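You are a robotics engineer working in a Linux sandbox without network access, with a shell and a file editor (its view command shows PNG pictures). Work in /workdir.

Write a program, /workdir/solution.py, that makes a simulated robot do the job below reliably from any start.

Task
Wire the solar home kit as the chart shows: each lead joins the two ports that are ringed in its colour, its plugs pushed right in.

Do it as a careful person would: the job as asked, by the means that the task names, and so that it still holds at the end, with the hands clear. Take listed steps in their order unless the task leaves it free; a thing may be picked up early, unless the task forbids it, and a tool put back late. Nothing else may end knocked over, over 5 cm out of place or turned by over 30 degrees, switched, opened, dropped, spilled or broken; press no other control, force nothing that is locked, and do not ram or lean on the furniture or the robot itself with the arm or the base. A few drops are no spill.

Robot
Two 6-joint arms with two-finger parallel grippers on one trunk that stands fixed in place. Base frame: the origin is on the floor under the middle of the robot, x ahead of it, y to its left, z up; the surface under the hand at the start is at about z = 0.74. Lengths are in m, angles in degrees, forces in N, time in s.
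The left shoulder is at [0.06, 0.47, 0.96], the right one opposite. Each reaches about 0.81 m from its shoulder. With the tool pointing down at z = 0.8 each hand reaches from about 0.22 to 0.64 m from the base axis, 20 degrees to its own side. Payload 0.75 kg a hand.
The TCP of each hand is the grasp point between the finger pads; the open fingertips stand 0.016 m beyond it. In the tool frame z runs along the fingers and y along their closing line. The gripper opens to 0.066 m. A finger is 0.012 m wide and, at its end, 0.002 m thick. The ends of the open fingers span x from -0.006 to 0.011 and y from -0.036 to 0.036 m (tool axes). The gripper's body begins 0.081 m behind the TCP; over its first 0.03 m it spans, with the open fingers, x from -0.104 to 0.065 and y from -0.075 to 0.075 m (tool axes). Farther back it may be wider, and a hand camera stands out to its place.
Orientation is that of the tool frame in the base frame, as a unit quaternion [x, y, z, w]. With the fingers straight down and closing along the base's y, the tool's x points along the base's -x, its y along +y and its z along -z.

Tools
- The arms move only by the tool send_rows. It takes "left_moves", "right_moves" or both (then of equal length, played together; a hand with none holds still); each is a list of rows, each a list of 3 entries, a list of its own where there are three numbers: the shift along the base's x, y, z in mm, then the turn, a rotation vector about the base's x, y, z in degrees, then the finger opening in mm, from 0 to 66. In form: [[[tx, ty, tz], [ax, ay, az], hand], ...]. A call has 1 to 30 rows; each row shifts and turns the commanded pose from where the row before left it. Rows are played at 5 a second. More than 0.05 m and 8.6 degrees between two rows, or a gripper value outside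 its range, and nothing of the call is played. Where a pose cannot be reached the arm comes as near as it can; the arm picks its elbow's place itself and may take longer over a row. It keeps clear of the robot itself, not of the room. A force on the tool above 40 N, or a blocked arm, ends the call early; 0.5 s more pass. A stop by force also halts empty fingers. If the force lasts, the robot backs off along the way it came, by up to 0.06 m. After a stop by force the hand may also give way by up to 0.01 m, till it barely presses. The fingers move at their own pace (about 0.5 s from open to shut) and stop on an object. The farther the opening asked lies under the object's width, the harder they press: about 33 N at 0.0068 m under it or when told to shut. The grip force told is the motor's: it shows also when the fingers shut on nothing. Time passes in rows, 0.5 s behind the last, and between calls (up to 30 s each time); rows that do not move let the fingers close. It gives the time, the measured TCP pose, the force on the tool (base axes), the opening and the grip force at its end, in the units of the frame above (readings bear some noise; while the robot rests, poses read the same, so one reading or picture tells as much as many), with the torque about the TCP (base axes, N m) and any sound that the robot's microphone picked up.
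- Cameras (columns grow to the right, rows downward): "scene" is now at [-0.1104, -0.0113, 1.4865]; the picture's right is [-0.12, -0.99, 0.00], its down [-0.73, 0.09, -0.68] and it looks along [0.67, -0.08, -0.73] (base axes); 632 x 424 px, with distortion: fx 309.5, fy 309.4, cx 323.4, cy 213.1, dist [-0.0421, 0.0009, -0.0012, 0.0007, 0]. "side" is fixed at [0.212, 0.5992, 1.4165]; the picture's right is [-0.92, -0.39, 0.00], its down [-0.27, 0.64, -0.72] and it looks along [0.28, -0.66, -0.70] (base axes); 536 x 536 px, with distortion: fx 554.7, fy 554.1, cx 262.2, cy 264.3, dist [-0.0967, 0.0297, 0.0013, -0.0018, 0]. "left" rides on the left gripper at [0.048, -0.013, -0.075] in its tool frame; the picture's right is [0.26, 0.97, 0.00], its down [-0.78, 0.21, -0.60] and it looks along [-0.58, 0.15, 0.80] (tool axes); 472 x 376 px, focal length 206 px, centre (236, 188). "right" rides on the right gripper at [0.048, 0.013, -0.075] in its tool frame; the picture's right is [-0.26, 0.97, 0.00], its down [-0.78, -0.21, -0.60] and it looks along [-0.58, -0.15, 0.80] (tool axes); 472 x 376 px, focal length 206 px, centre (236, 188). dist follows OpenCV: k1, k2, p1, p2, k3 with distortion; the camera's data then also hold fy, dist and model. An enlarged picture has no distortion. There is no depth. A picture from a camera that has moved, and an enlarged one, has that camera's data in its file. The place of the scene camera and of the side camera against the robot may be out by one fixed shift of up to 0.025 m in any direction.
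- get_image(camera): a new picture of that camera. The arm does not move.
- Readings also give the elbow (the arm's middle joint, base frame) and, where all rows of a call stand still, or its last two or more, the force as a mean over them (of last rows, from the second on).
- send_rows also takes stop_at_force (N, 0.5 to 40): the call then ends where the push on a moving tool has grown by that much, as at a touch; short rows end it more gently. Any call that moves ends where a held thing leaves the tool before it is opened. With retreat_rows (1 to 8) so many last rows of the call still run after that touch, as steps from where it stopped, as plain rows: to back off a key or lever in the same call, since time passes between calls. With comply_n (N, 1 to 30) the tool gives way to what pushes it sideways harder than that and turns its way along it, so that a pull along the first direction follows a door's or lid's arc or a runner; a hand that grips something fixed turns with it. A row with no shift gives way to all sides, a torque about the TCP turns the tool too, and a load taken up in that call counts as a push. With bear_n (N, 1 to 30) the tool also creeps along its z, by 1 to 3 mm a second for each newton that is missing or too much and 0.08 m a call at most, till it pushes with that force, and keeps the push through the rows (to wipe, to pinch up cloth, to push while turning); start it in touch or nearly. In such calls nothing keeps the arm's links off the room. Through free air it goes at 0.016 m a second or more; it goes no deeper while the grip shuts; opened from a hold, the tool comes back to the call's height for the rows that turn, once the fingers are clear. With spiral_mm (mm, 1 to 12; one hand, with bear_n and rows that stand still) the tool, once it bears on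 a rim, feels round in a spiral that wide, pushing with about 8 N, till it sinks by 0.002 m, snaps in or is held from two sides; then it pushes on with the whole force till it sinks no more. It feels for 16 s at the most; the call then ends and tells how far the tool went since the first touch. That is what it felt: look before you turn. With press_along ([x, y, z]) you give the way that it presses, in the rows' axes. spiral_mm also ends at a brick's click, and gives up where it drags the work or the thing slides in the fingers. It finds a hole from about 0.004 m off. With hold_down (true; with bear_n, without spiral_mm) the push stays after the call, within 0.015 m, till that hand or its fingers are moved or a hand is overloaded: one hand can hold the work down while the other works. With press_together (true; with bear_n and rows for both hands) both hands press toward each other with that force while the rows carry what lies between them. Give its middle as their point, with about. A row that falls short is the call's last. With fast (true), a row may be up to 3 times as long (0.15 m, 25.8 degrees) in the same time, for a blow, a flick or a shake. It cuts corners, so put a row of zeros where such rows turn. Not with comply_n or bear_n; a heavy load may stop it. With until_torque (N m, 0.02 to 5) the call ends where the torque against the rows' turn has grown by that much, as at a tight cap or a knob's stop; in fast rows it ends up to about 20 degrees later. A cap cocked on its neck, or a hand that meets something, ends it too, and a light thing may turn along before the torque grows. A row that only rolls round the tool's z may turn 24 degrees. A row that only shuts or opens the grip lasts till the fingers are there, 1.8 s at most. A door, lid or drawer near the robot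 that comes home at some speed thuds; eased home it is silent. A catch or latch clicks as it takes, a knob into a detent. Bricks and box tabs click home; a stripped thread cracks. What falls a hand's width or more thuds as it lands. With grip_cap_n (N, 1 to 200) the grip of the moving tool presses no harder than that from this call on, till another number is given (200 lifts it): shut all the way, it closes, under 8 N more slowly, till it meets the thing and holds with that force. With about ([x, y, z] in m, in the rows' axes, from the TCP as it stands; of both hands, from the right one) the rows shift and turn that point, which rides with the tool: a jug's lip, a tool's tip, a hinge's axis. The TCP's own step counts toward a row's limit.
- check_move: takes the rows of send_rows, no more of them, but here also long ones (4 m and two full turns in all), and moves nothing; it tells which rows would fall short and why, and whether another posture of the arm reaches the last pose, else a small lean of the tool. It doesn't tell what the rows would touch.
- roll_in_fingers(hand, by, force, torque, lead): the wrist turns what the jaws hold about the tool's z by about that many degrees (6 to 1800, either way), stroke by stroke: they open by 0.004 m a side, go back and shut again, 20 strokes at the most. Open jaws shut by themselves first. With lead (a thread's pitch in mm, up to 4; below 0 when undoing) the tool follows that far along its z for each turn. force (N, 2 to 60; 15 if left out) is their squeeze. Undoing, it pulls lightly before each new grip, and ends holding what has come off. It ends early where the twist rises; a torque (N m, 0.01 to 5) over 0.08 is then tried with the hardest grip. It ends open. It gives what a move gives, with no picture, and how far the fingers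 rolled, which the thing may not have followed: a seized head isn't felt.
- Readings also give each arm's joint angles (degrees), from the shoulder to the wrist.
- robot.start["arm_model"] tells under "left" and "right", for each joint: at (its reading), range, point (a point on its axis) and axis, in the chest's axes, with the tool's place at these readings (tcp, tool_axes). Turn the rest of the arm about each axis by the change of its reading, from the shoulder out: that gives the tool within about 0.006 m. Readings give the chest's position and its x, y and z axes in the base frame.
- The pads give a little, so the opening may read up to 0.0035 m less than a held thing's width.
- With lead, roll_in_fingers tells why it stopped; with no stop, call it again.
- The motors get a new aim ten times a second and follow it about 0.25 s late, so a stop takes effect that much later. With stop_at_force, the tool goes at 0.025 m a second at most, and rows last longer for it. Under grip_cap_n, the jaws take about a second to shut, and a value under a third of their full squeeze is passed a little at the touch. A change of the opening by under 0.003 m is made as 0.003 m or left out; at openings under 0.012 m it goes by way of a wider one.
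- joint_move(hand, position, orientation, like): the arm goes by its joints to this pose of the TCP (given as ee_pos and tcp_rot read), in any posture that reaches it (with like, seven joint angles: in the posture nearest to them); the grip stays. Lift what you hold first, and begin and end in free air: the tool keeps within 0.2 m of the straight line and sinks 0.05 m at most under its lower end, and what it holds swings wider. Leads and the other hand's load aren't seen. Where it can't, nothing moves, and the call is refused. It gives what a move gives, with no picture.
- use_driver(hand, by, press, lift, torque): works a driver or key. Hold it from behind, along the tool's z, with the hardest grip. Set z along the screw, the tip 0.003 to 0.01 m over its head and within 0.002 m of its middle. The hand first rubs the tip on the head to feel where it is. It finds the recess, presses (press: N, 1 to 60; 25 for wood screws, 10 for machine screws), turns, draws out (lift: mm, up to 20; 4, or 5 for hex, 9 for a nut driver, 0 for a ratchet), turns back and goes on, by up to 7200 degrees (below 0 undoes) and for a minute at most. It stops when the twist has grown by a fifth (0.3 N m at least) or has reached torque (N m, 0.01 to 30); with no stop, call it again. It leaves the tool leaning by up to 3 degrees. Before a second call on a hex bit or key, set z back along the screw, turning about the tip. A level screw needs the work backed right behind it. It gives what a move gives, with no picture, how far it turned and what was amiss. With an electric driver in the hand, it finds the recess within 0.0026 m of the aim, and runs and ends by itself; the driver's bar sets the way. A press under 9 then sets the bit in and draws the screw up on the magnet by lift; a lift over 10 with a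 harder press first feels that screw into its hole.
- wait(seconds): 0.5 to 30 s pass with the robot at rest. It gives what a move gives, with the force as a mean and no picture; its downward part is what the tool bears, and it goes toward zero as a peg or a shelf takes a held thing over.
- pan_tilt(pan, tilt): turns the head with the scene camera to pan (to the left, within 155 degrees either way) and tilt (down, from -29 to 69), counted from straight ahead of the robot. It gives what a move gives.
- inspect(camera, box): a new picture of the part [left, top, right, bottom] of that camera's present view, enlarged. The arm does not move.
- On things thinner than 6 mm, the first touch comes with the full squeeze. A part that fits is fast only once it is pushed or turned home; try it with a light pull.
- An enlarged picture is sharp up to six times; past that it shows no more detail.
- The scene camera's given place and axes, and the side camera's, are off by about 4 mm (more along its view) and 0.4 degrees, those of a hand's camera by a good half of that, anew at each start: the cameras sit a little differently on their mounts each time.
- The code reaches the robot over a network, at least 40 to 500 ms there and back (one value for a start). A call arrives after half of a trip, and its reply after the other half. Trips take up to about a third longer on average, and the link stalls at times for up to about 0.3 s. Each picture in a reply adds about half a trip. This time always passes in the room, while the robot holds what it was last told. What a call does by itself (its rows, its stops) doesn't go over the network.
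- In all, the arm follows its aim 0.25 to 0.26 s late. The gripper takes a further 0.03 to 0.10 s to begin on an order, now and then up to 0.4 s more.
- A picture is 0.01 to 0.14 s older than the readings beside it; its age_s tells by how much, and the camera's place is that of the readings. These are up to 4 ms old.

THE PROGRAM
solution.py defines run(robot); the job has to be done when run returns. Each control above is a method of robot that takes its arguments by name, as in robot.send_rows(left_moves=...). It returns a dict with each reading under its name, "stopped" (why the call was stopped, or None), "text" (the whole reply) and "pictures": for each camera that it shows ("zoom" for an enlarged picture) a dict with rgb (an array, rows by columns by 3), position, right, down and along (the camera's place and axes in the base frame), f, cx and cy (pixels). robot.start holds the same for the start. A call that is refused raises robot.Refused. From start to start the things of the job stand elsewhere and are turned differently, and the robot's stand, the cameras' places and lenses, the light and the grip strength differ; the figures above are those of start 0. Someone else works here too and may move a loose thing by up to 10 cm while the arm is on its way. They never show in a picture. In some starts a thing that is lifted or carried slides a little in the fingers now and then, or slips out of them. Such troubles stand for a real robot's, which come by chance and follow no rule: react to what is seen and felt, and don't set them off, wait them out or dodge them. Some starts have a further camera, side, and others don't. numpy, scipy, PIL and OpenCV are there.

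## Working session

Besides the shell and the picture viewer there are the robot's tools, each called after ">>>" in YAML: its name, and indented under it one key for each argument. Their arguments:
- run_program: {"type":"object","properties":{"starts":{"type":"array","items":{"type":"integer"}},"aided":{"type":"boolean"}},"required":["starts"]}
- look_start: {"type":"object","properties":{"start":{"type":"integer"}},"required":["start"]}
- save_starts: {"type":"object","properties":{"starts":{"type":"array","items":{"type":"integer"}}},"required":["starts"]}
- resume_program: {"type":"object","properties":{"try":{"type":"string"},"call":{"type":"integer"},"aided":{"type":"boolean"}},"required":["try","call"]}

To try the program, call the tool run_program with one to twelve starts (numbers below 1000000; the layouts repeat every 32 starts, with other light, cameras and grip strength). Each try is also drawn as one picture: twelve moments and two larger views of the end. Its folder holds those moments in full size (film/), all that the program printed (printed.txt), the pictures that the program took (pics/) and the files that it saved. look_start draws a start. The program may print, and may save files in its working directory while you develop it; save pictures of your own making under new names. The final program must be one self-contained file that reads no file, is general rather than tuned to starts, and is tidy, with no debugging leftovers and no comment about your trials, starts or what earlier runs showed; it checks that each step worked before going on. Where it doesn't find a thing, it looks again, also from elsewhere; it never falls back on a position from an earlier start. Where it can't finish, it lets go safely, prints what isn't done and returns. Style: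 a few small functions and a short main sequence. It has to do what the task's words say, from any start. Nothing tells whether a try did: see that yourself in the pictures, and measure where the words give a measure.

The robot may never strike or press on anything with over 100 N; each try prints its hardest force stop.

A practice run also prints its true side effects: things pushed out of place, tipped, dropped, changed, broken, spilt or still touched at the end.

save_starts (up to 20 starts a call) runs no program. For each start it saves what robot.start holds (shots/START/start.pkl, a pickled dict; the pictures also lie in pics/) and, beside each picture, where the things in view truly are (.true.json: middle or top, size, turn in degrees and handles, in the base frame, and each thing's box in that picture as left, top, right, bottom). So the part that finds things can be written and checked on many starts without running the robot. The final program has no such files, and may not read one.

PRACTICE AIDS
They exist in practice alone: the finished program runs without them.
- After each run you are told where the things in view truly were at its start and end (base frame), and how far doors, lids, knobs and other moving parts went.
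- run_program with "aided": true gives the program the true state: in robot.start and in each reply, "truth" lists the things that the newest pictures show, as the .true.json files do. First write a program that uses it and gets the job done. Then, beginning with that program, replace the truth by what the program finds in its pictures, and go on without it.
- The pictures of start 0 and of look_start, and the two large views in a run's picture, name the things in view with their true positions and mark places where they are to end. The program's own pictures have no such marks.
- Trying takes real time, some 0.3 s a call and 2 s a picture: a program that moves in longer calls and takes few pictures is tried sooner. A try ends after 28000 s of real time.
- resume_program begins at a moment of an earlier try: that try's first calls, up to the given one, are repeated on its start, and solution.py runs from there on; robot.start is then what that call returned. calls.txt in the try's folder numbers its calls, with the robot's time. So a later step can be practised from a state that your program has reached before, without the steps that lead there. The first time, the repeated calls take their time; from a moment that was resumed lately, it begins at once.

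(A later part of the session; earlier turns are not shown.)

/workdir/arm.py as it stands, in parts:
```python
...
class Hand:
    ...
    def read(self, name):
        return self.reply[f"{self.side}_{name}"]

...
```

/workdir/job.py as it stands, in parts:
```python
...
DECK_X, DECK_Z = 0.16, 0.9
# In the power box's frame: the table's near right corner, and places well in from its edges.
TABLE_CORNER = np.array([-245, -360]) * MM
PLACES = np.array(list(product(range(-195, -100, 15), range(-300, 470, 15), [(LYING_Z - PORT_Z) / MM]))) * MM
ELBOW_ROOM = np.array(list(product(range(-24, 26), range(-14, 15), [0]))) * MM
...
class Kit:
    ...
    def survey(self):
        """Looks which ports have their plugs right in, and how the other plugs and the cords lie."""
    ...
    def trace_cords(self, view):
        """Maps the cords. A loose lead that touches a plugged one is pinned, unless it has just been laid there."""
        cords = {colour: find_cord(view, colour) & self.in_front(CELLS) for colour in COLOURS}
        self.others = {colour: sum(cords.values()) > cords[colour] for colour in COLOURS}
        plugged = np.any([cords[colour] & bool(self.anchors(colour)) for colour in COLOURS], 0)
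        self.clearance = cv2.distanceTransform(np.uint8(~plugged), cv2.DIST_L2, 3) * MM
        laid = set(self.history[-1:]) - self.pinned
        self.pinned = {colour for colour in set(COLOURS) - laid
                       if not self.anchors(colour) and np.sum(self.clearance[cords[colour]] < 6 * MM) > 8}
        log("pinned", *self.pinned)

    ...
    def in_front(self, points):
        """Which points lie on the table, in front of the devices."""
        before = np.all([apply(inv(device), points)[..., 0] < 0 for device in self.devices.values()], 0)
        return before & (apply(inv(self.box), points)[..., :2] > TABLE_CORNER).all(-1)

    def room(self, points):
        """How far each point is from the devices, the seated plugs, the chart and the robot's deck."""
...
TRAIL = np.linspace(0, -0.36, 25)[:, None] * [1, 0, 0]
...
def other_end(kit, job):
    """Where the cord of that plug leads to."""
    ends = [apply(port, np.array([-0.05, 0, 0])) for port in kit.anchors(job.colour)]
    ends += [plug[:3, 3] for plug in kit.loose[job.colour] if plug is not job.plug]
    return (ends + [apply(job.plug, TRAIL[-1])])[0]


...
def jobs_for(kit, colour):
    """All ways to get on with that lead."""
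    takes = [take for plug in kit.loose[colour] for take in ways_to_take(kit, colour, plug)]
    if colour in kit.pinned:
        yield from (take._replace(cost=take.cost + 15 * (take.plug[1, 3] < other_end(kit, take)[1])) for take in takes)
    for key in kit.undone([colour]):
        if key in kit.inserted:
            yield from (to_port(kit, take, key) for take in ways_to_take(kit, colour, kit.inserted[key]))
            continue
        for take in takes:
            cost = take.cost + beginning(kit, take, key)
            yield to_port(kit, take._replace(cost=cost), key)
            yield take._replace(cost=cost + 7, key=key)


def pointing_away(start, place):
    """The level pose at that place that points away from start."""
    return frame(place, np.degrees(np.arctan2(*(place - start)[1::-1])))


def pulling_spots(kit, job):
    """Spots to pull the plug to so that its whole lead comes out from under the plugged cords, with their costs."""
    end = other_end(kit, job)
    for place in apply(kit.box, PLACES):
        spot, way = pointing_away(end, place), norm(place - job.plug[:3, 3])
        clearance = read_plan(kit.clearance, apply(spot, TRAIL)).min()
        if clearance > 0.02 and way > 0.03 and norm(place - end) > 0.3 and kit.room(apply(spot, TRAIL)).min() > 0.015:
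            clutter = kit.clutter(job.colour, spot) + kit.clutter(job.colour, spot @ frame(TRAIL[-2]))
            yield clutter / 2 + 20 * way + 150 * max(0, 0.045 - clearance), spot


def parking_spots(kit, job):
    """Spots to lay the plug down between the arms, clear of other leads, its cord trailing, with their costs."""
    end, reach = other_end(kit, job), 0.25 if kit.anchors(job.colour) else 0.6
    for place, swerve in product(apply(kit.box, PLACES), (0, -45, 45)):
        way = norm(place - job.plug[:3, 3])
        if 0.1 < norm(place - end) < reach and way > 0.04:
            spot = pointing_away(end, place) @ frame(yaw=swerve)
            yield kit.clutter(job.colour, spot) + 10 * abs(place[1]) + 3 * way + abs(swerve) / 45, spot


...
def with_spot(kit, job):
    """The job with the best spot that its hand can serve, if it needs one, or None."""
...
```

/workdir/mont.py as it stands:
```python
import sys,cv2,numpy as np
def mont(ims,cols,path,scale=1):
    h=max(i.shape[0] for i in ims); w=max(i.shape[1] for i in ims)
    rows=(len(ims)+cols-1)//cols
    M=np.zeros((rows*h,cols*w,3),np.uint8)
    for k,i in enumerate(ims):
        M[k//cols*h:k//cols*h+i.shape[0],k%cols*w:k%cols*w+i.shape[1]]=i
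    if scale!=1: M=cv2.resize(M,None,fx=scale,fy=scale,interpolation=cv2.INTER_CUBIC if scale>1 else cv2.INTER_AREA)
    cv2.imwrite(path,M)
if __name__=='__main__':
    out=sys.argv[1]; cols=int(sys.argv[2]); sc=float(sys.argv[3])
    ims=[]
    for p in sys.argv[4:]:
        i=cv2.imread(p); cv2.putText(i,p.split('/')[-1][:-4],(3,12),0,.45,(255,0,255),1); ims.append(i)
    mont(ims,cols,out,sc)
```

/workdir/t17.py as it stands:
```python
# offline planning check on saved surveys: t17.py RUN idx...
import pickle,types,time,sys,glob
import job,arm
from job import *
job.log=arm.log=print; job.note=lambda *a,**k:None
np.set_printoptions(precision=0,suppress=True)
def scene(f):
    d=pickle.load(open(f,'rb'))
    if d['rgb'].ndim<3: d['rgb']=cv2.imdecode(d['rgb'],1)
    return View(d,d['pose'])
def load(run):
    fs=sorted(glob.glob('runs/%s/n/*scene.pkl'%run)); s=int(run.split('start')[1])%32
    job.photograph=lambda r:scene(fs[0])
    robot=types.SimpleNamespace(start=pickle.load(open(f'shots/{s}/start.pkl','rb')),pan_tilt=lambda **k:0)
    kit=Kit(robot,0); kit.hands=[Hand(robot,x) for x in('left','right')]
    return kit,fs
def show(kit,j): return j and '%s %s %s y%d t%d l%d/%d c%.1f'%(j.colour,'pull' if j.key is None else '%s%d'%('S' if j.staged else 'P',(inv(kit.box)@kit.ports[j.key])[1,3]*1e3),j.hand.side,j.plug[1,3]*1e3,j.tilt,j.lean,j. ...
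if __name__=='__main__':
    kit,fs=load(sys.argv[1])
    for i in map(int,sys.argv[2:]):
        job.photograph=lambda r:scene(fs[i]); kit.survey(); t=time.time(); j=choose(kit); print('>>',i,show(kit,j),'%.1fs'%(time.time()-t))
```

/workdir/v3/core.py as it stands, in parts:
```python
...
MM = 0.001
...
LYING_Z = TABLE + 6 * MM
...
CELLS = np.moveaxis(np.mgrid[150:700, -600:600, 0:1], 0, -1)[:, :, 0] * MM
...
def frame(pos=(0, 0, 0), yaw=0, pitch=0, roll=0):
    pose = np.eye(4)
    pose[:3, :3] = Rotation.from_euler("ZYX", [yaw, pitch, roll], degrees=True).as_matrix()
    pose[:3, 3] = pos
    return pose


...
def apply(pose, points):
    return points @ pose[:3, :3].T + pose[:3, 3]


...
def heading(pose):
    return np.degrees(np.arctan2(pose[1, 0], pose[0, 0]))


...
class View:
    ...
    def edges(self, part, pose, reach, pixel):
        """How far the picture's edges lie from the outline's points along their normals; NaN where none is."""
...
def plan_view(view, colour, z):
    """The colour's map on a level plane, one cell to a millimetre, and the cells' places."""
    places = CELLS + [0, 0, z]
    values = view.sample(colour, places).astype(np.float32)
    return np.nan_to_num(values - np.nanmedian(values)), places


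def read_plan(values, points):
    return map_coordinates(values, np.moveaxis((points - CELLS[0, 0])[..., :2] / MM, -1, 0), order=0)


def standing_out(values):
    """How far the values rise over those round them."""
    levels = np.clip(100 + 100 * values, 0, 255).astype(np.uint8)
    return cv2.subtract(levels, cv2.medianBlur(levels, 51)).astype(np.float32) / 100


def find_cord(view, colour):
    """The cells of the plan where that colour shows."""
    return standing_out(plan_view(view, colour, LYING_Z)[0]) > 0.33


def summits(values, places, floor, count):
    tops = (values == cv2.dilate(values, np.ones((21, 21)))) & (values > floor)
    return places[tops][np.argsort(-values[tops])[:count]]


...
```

View /workdir/v/a.png

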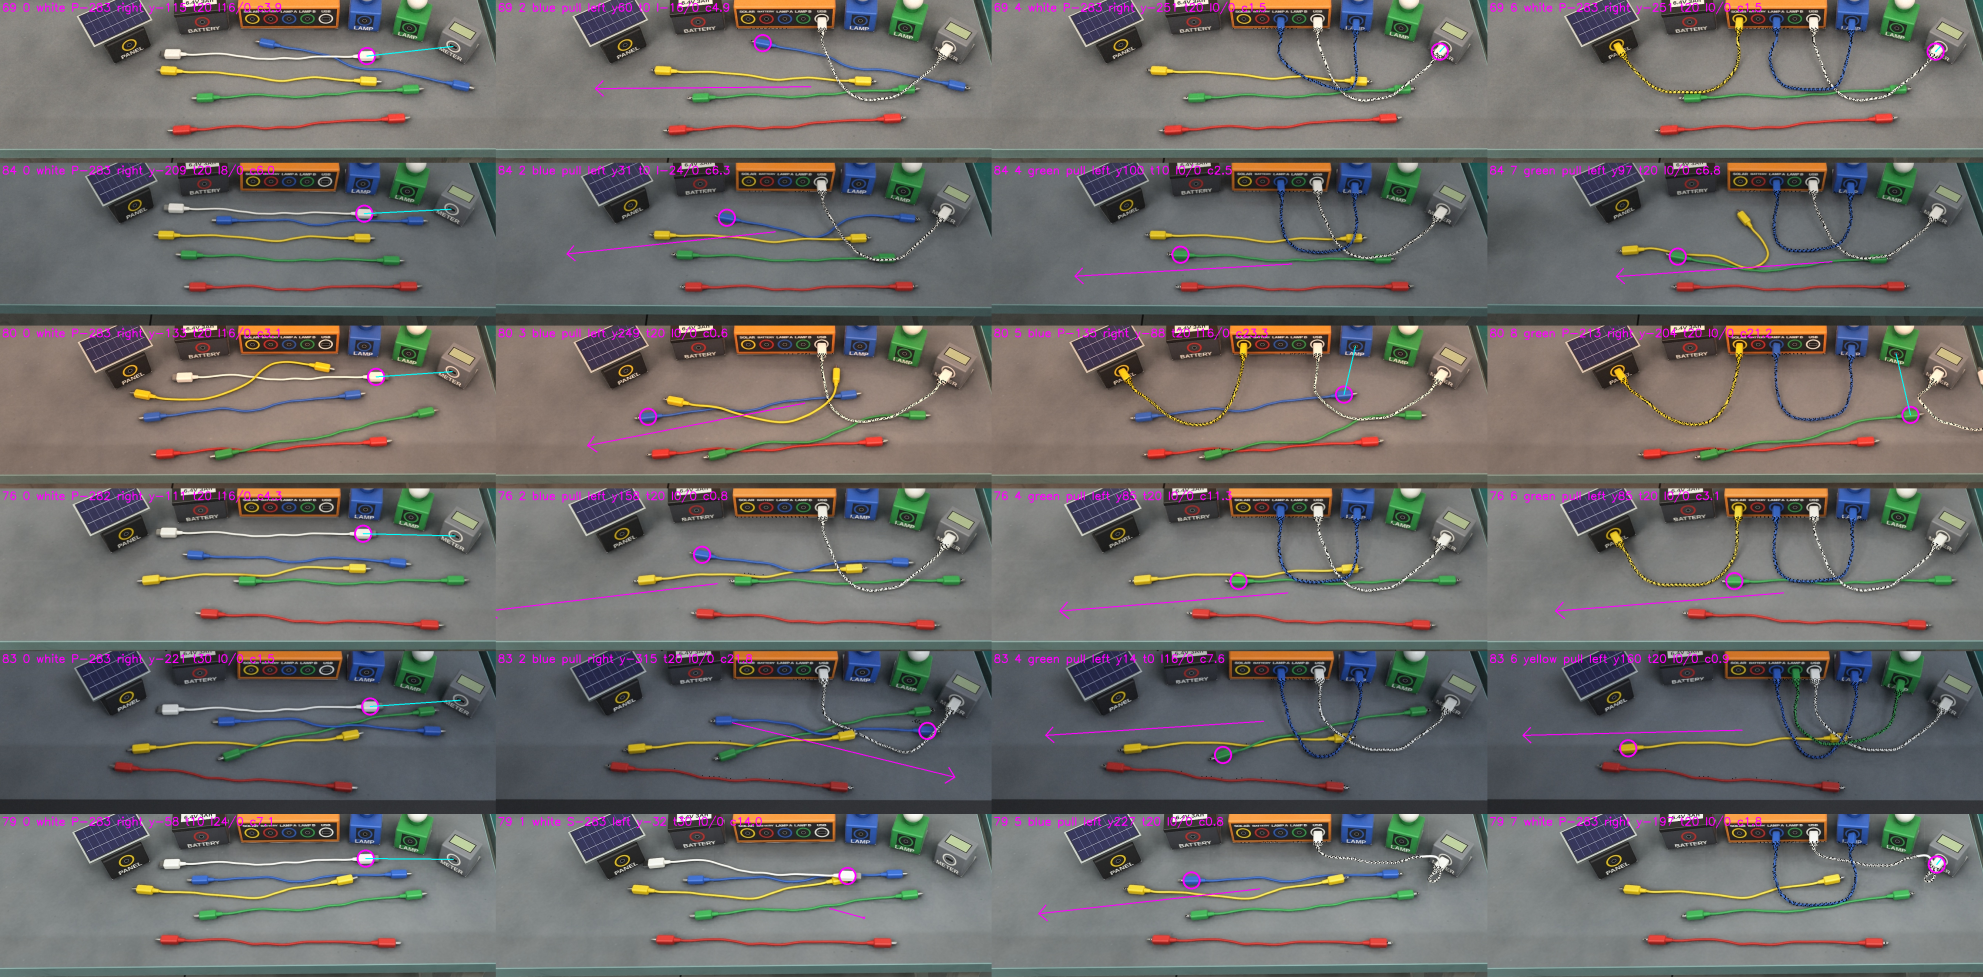

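```bash
cd /workdir && cat > t33.py <<'E'
from t17 import *
from mont import mont
job.log=arm.log=lambda *a:None
ims=[]
for a in sys.argv[1:]:
    run,i=a.split(':'); kit,fs=load(run); v=scene(fs[int(i)]); v.pose=kit.camera
    front=kit.in_front(CELLS); im=np.zeros(front.shape+(3,),np.uint8); im[front]=40
    for c,col in zip(COLOURS,((0,200,200),(0,0,220),(255,80,0),(0,180,0),(255,255,255))): im[find_cord(v,c)&front]=col
    x,y=((kit.box[:2,3]-CELLS[0,0,:2])*1e3).astype(int)
    im=np.pad(im,((50,50),(50,50),(0,0)))[x+50-255:x+55,y+50-370:y+50+480][::-1,::-1].copy(); cv2.putText(im,a,(5,20),0,.6,(255,0,255),1); ims.append(im)
mont(ims,2,'v/a.png',1)
E
python3 t33.py 024_start69:2 025_start76:2 025_start83:2 025_start80:3 025_start79:5 025_start84:4 025_start75:7 025_start81:4
```

```text
(no output)
```

View /workdir/v/a.png

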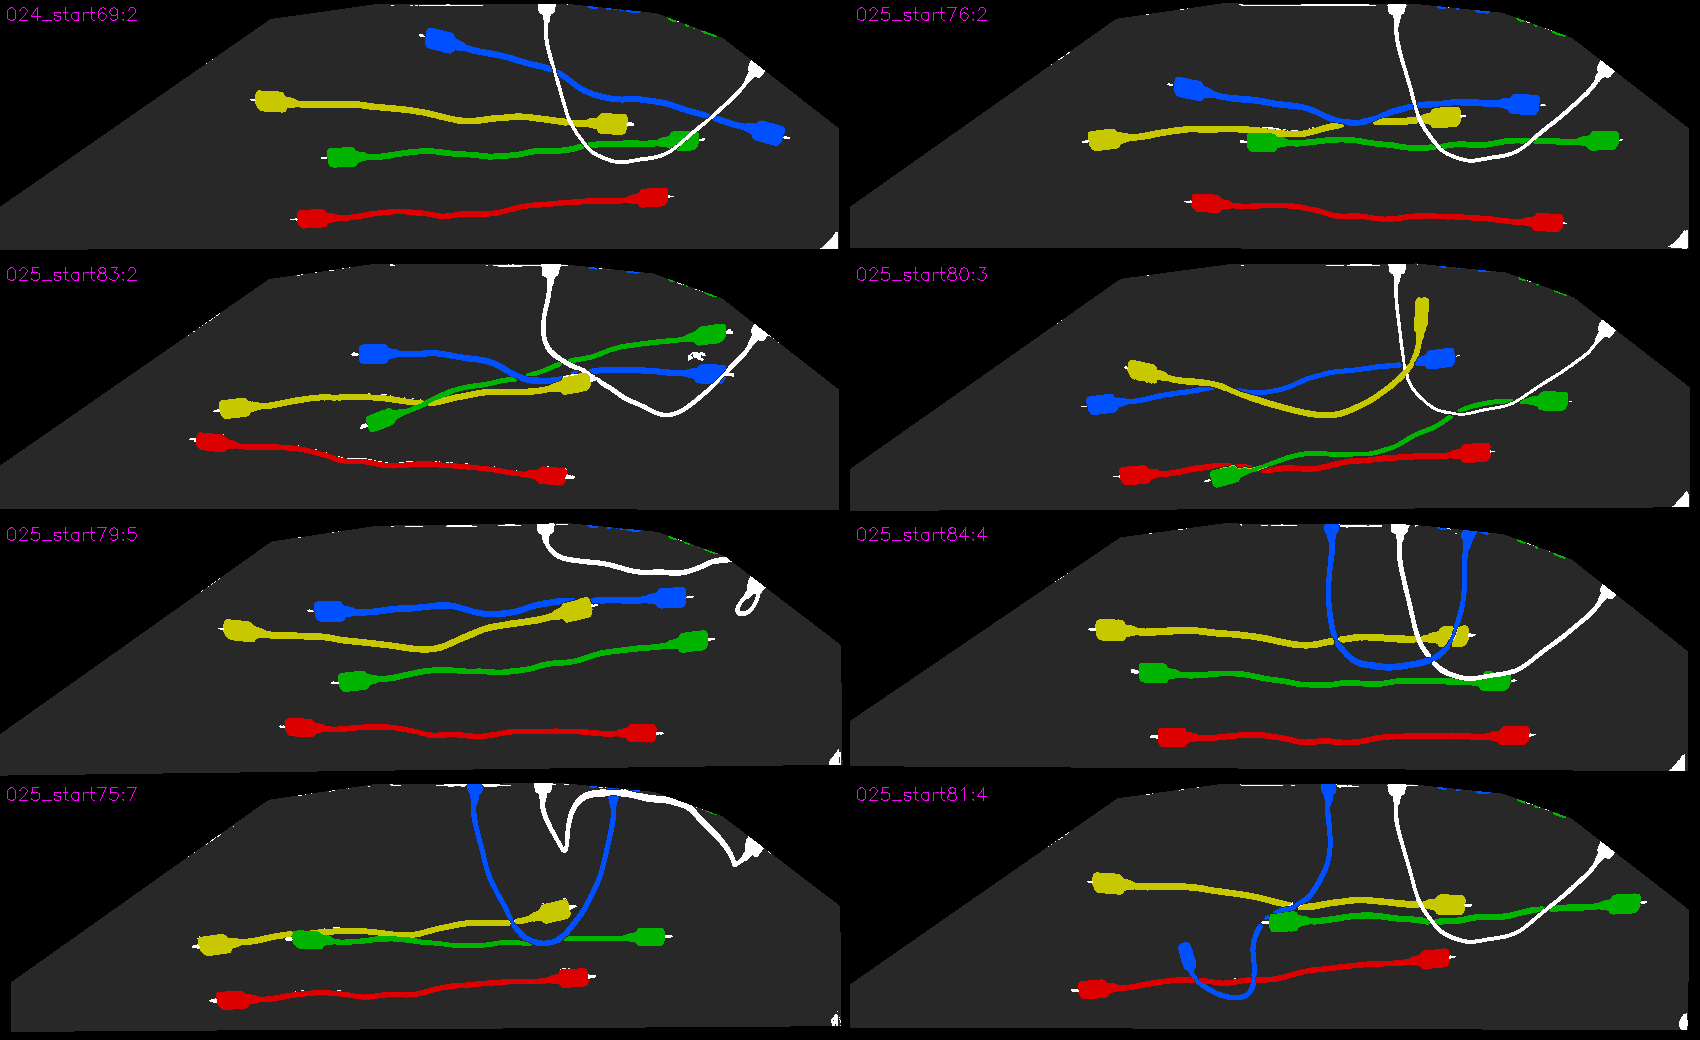

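```bash
cd /workdir && python3 - <<'E'
s=open('core.py').read()
old=s[s.index('def find_cord(view, colour):'):s.index('def summits(')]
new='''def find_cord(view, colour, allowed):
    """The cells of the plan where that colour shows, less specks."""
    values, places = plan_view(view, colour, LYING_Z)
    cells = (standing_out(values) > 0.33) & allowed(places)
    _, pieces, sizes, _ = cv2.connectedComponentsWithStats(np.uint8(cells), connectivity=4)
    return cells & (sizes[pieces, cv2.CC_STAT_AREA] > 130)


'''
s=s.replace(old,new); open('core.py','w').write(s)
s=open('job.py').read()
s=s.replace("find_cord(view, colour) & self.in_front(CELLS) for","find_cord(view, colour, self.in_front) for")
s=s.replace('''        before = np.all([apply(inv(device), points)[..., 0] < 0 for device in self.devices.values()], 0)
        return before & (apply(inv(self.box), points)[..., :2] > TABLE_CORNER).all(-1)
''','''        before = np.all([apply(inv(device), points)[..., 0] < -3 * MM for device in self.devices.values()], 0)
        x, y, _ = np.moveaxis(apply(inv(self.box), points), -1, 0)
        return (before | (x < -0.1)) & (x > TABLE_FRONT) & (TABLE_SIDES[0] < y) & (y < TABLE_SIDES[1])
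''')
s=s.replace('''# In the power box's frame: the table's near right corner, and places well in from its edges.
TABLE_CORNER = np.array([-245, -360]) * MM
''','''# In the power box's frame: the bounds of the free table top, and places well within them.
TABLE_FRONT, TABLE_SIDES = -0.245, (-0.36, 0.52)
''')
old=s[s.index('def pulling_spots(kit, job):'):s.index('def parking_spots(kit, job):')]
new='''def pulling_spots(kit, job):
    """Spots to pull the plug to so that its lead comes out from under the plugged cords, with their costs."""
    end = other_end(kit, job)
    for place in apply(kit.box, PLACES):
        spot, gain = pointing_away(end, place), norm(place - end) - norm(job.plug[:3, 3] - end)
        if gain > 0.04 and kit.room(apply(spot, TRAIL)).min() > 0.015:
            nearness = np.maximum(0, 0.05 - read_plan(kit.clearance, apply(spot, TRAIL))).sum()
            clutter = kit.clutter(job.colour, spot) + kit.clutter(job.colour, spot @ frame(TRAIL[-2]))
            yield 120 * nearness + clutter / 2 + 20 * norm(place - job.plug[:3, 3]), spot


'''
s=s.replace(old,new)
s=s.replace('''        yield from (take._replace(cost=take.cost + 15 * (take.plug[1, 3] < other_end(kit, take)[1])) for take in takes)
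''','''        for take in takes:
            rightward = take.plug[1, 3] < other_end(kit, take)[1]
            yield take._replace(cost=take.cost + 20 * rightward + 8 * (take.hand.side == "right"))
''')
open('job.py','w').write(s)
E
cat > t34.py <<'E'
from t17 import *
job.log=arm.log=lambda *a:None
kit,fs=load(sys.argv[1]); v=scene(fs[int(sys.argv[2])]); job.photograph=lambda r:v; kit.survey(); print(kit.box[:3,3]*1e3)
for j in sorted(jobs_for(kit,sys.argv[3]),key=lambda j:j.cost)[:14]: print(show(kit,j),j.plug[:3,3]*1e3,round(heading(j.plug)),with_spot(kit,j) is not None)
E
python3 t34.py 025_start83 2 blue
```

```text
[462. -84. 771.]
blue pull left y21 t0 l0/0 c2.7 [372.  22. 746.] 91 True
blue pull left y21 t-15 l0/0 c3.9 [372.  22. 746.] 91 True
blue pull left y21 t10 l-8/0 c4.6 [372.  22. 746.] 91 True
blue pull left y21 t-30 l0/0 c5.4 [372.  22. 746.] 91 True
blue pull right y21 t20 l0/0 c8.4 [372.  22. 746.] 91 True
blue pull right y21 t30 l0/0 c8.6 [372.  22. 746.] 91 True
blue pull right y21 t10 l0/0 c9.4 [372.  22. 746.] 91 True
blue pull right y21 t40 l0/0 c9.6 [372.  22. 746.] 91 True
blue pull right y21 t0 l-16/0 c12.5 [372.  22. 746.] 91 True
blue P0 right y21 t20 l0/0 c24.3 [372.  22. 746.] 91 True
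blue P0 right y21 t30 l0/0 c24.4 [372.  22. 746.] 91 True
blue P0 right y21 t40 l0/0 c25.3 [372.  22. 746.] 91 True
blue P0 right y21 t10 l0/0 c26.5 [372.  22. 746.] 91 True
blue P-135 right y-315 t20 l0/0 c30.2 [ 352. -315.  746.] -93 True
```

```bash
cd /workdir && sed -i 's/find_cord(v,c)&front/find_cord(v,c,kit.in_front)/' t33.py && python3 t32.py .37 4 024_start69:2 025_start84:2,4 025_start80:3 025_start76:2,4 025_start83:2,4,6 025_start81:2,6,8 && ./build.sh arm.py job.py
```

```text
024_start69 2 ['b', 'g', 'y'] blue pull left y60 t0 l-16/0 c4.4 2.0s
025_start84 2 ['b', 'g', 'y'] blue pull left y31 t0 l-24/0 c5.6 2.5s
025_start80 3 ['b', 'g', 'y'] blue pull left y249 t20 l0/0 c0.4 3.7s
025_start76 2 ['b', 'g', 'y'] blue pull left y158 t20 l0/0 c0.4 3.1s
025_start84 4 ['g', 'y'] green pull left y100 t10 l0/0 c1.4 3.5s
025_start76 4 ['g', 'y'] green pull left y85 t20 l0/0 c10.7 3.0s
025_start83 2 ['b', 'g', 'y'] blue pull left y21 t0 l0/0 c2.7 1.4s
025_start81 2 ['b', 'g', 'y'] blue pull left y94 t20 l0/0 c0.6 1.1s
025_start83 4 ['g', 'y'] green pull left y14 t0 l16/0 c6.6 1.0s
025_start83 6 ['y'] yellow pull left y160 t20 l0/0 c0.4 0.8s
025_start81 6 ['g', 'r', 'y'] blue S-135 left y161 t20 l0/0 c9.0 3.8s
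025_start81 8 ['g', 'y'] blue P-135 right y-115 t20 l0/0 c1.1 0.5s
```

View /workdir/v/a.png

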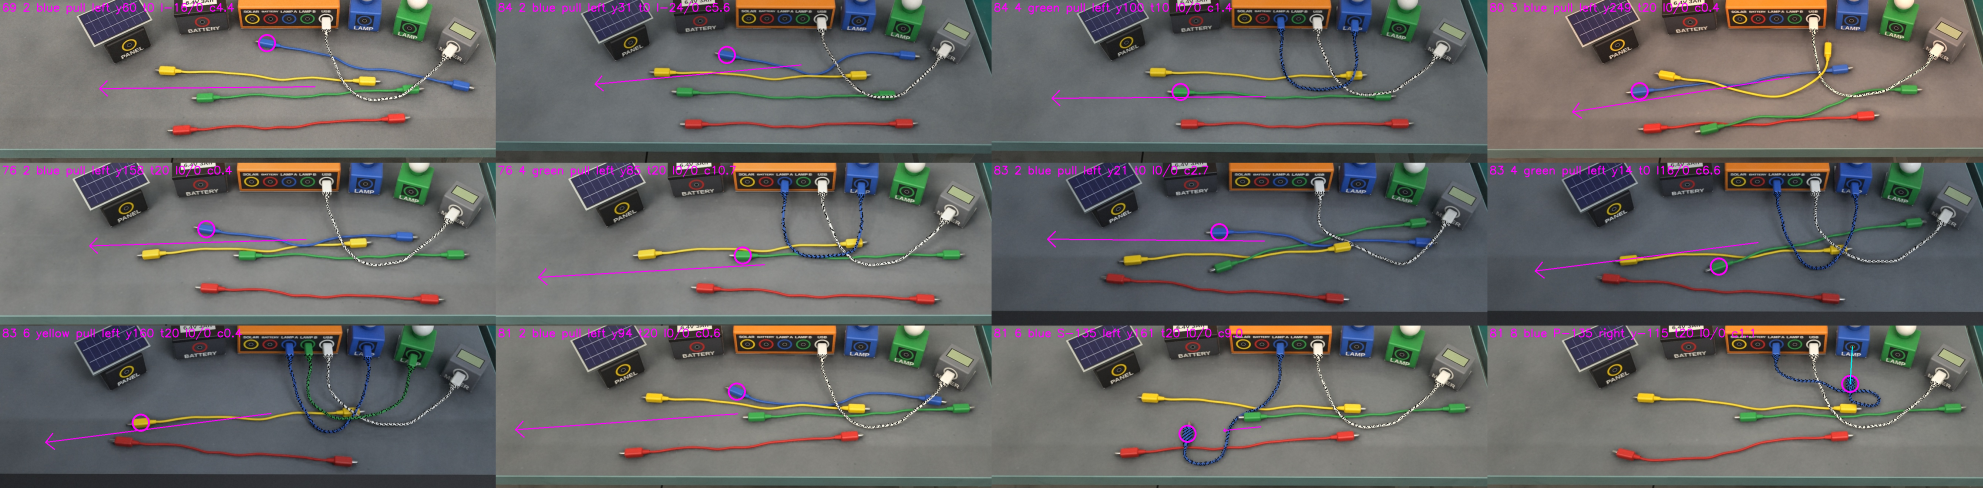

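>>> run_program:
  starts: [69,74,80,84]

```text
start 69: the program ran to its end; ended at 741 s after 663 calls; force stops 0; side effects: none; picture: runs/035_start69/film.png
truly, at the start (base frame, m): yellow test lead middle [0.395, 0.053, 0.743]; yellow plug middle [0.406, 0.223, 0.746], turned -4.0 degrees; yellow plug middle [0.383, -0.117, 0.746], turned 176.0 degrees; red test lead middle [0.299, 0.014, 0.743]; red plug middle [0.288, 0.184, 0.746], turned 3.0 degrees; red plug middle [0.309, -0.157, 0.746], turned -177.0 degrees; blue test lead middle [0.421, -0.108, 0.743]; blue plug middle [0.466, 0.056, 0.746], turned -14.0 degrees; blue plug middle [0.373, -0.272, 0.746], turned 164.0 degrees; green test lead middle [0.358, -0.016, 0.743]; green plug middle [0.35, 0.154, 0.746], turned 3.0 degrees; green plug middle [0.366, -0.187, 0.746], turned -177.0 degrees; white test lead middle [0.438, 0.052, 0.743]; white plug middle [0.442, 0.222, 0.746], turned -1.0 degrees; white plug middle [0.437, -0.119, 0.746], turned -178.0 degrees; wiring chart middle [0.681, 0.0, 0.904], turned -90.0 degrees
truly, at the end (base frame, m): yellow test lead middle [0.384, 0.162, 0.755]; yellow plug middle [0.43, 0.284, 0.771], turned -55.0 degrees; yellow plug middle [0.488, 0.084, 0.772], turned -90.0 degrees; red test lead middle [0.394, 0.106, 0.755]; red plug middle [0.48, 0.171, 0.771], turned -83.0 degrees; red plug middle [0.488, 0.05, 0.771], turned -90.0 degrees; blue test lead middle [0.397, -0.039, 0.757]; blue plug middle [0.488, 0.018, 0.772], turned -91.0 degrees; blue plug middle [0.483, -0.116, 0.772], turned -96.0 degrees; green test lead middle [0.393, -0.091, 0.759]; green plug middle [0.488, -0.016, 0.772], turned -89.0 degrees;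 green plug middle [0.466, -0.191, 0.772], turned -110.0 degrees; white test lead middle [0.384, -0.128, 0.756]; white plug middle [0.488, -0.049, 0.772], turned -90.0 degrees; white plug middle [0.425, -0.257, 0.772], turned -128.0 degrees; lantern cell middle [0.301, -0.581, 0.756], turned -90.0 degrees

start 74: the program ran to its end; ended at 879 s after 676 calls; force stops 0; side effects: none; picture: runs/035_start74/film.png
truly, at the start (base frame, m): yellow test lead middle [0.368, 0.109, 0.743]; yellow plug middle [0.364, 0.28, 0.746], turned 1.0 degrees; yellow plug middle [0.371, -0.061, 0.746], turned -179.0 degrees; red test lead middle [0.3, 0.037, 0.743]; red plug middle [0.3, 0.207, 0.746], turned 0.0 degrees; red plug middle [0.3, -0.134, 0.746], turned -180.0 degrees; blue test lead middle [0.415, -0.052, 0.743]; blue plug middle [0.421, 0.118, 0.746], turned -2.0 degrees; blue plug middle [0.408, -0.223, 0.746], turned 178.0 degrees; green test lead middle [0.362, -0.126, 0.743]; green plug middle [0.348, 0.044, 0.746], turned 5.0 degrees; green plug middle [0.376, -0.296, 0.746], turned -175.0 degrees; white test lead middle [0.435, 0.053, 0.743]; white plug middle [0.427, 0.224, 0.746], turned 2.0 degrees; white plug middle [0.442, -0.117, 0.746], turned -178.0 degrees; wiring chart middle [0.693, -0.055, 0.904], turned -90.0 degrees
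truly, at the end (base frame, m): yellow test lead middle [0.385, 0.162, 0.755]; yellow plug middle [0.43, 0.285, 0.772], turned -56.0 degrees; yellow plug middle [0.488, 0.084, 0.772], turned -90.0 degrees; red test lead middle [0.395, 0.106, 0.756]; red plug middle [0.481, 0.171, 0.772], turned -82.0 degrees; red plug middle [0.488, 0.051, 0.772], turned -90.0 degrees; blue test lead middle [0.398, -0.037, 0.757]; blue plug middle [0.488, 0.018, 0.772], turned -90.0 degrees; blue plug middle [0.483, -0.116, 0.772], turned -96.0 degrees; green test lead middle [0.393, -0.089, 0.758]; green plug middle [0.487, -0.016, 0.771], turned -90.0 degrees; green plug middle [0.466, -0.191, 0.772], turned -110.0 degrees; white test lead middle [0.384, -0.129, 0.756]; white plug middle [0.487, -0.049, 0.771], turned -90.0 degrees; white plug middle [0.425, -0.257, 0.772], turned -128.0 degrees; lantern cell middle [0.301, -0.581, 0.756], turned -90.0 degrees
stopped in row 4 (right hand): the held thing left the tool; the commanded pose is now the measured one

start 80: the program ran to its end; ended at 910 s after 657 calls; force stops 0; side effects: none; picture: runs/035_start80/film.png
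truly, at the start (base frame, m): yellow test lead middle [0.436, 0.111, 0.744]; yellow plug middle [0.41, 0.271, 0.746], turned -13.0 degrees; yellow plug middle [0.47, -0.042, 0.746], turned 165.0 degrees; red test lead middle [0.304, 0.042, 0.743]; red plug middle [0.292, 0.212, 0.746], turned 5.0 degrees; red plug middle [0.313, -0.128, 0.746], turned -176.0 degrees; blue test lead middle [0.386, 0.077, 0.743]; blue plug middle [0.363, 0.246, 0.746], turned 7.0 degrees; blue plug middle [0.407, -0.093, 0.746], turned -173.0 degrees; green test lead middle [0.331, -0.047, 0.743]; green plug middle [0.291, 0.119, 0.746], turned 13.0 degrees; green plug middle [0.37, -0.214, 0.746], turned -167.0 degrees; white test lead middle [0.449, 0.033, 0.743]; white plug middle [0.447, 0.203, 0.746], turned 2.0 degrees; white plug middle [0.447, -0.138, 0.746], turned -180.0 degrees; wiring chart middle [0.668, 0.062, 0.904], turned -89.0 degrees
truly, at the end (base frame, m): yellow test lead middle [0.384, 0.162, 0.761]; yellow plug middle [0.43, 0.284, 0.772], turned 133.0 degrees; yellow plug middle [0.488, 0.083, 0.772], turned 3.0 degrees; red test lead middle [0.395, 0.106, 0.755]; red plug middle [0.481, 0.171, 0.772], turned -82.0 degrees; red plug middle [0.488, 0.051, 0.772], turned -90.0 degrees; blue test lead middle [0.402, -0.026, 0.758]; blue plug middle [0.488, 0.018, 0.772], turned -90.0 degrees; blue plug middle [0.483, -0.116, 0.772], turned -97.0 degrees; green test lead middle [0.394, -0.088, 0.758]; green plug middle [0.488, -0.016, 0.772], turned -90.0 degrees; green plug middle [0.466, -0.191, 0.772], turned -110.0 degrees; white test lead middle [0.385, -0.127, 0.756]; white plug middle [0.487, -0.049, 0.772], turned -90.0 degrees; white plug middle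 [0.425, -0.257, 0.772], turned -128.0 degrees; lantern cell middle [0.301, -0.581, 0.756], turned -90.0 degrees
truly, parts that move: white flat box right front ear turns from 90 (shut) to 0 (open) degrees: -0 at the start, -0 to -0 on the way, -0 at the end

start 84: the program ran to its end; ended at 1010 s after 695 calls; force stops 0; side effects: none; picture: runs/035_start84/film.png
truly, at the start (base frame, m): yellow test lead middle [0.444, -0.036, 0.743]; yellow plug middle [0.446, 0.135, 0.746], turned -1.0 degrees; yellow plug middle [0.441, -0.207, 0.746], turned 179.0 degrees; red test lead middle [0.342, -0.098, 0.743]; red plug middle [0.339, 0.073, 0.746], turned 1.0 degrees; red plug middle [0.343, -0.269, 0.746], turned -179.0 degrees; blue test lead middle [0.481, -0.136, 0.743]; blue plug middle [0.48, 0.035, 0.746], turned 0.0 degrees; blue plug middle [0.481, -0.306, 0.746], turned -180.0 degrees; green test lead middle [0.399, -0.079, 0.743]; green plug middle [0.403, 0.092, 0.746], turned -2.0 degrees; green plug middle [0.394, -0.249, 0.746], turned 178.0 degrees; white test lead middle [0.503, -0.047, 0.743]; white plug middle [0.508, 0.123, 0.746], turned -2.0 degrees; white plug middle [0.497, -0.218, 0.746], turned 178.0 degrees; wiring chart middle [0.726, -0.06, 0.904], turned -93.0 degrees
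truly, at the end (base frame, m): yellow test lead middle [0.434, 0.061, 0.756]; yellow plug middle [0.48, 0.184, 0.772], turned -55.0 degrees; yellow plug middle [0.538, -0.016, 0.772], turned -90.0 degrees; red test lead middle [0.444, 0.005, 0.757]; red plug middle [0.531, 0.07, 0.771], turned -82.0 degrees; red plug middle [0.538, -0.05, 0.772], turned -90.0 degrees; blue test lead middle [0.447, -0.141, 0.757]; blue plug middle [0.538, -0.082, 0.772], turned -90.0 degrees; blue plug middle [0.533, -0.216, 0.772], turned -96.0 degrees; green test lead middle [0.443, -0.191, 0.76]; green plug middle [0.537, -0.116, 0.772], turned -90.0 degrees; green plug middle [0.515, -0.291, 0.772], turned -110.0 degrees; white test lead middle [0.435, -0.227, 0.756]; white plug middle [0.537, -0.149, 0.772], turned -90.0 degrees; white plug middle [0.476, -0.357, 0.772], turned -128.0 degrees; lantern cell middle [0.351, -0.681, 0.756], turned -90.0 degrees
truly, parts that move: white flat box right front ear turns from 90 (shut) to 0 (open) degrees: -0 at the start, -0 to -0 on the way, -0 at the end
the white plug does not go in
```

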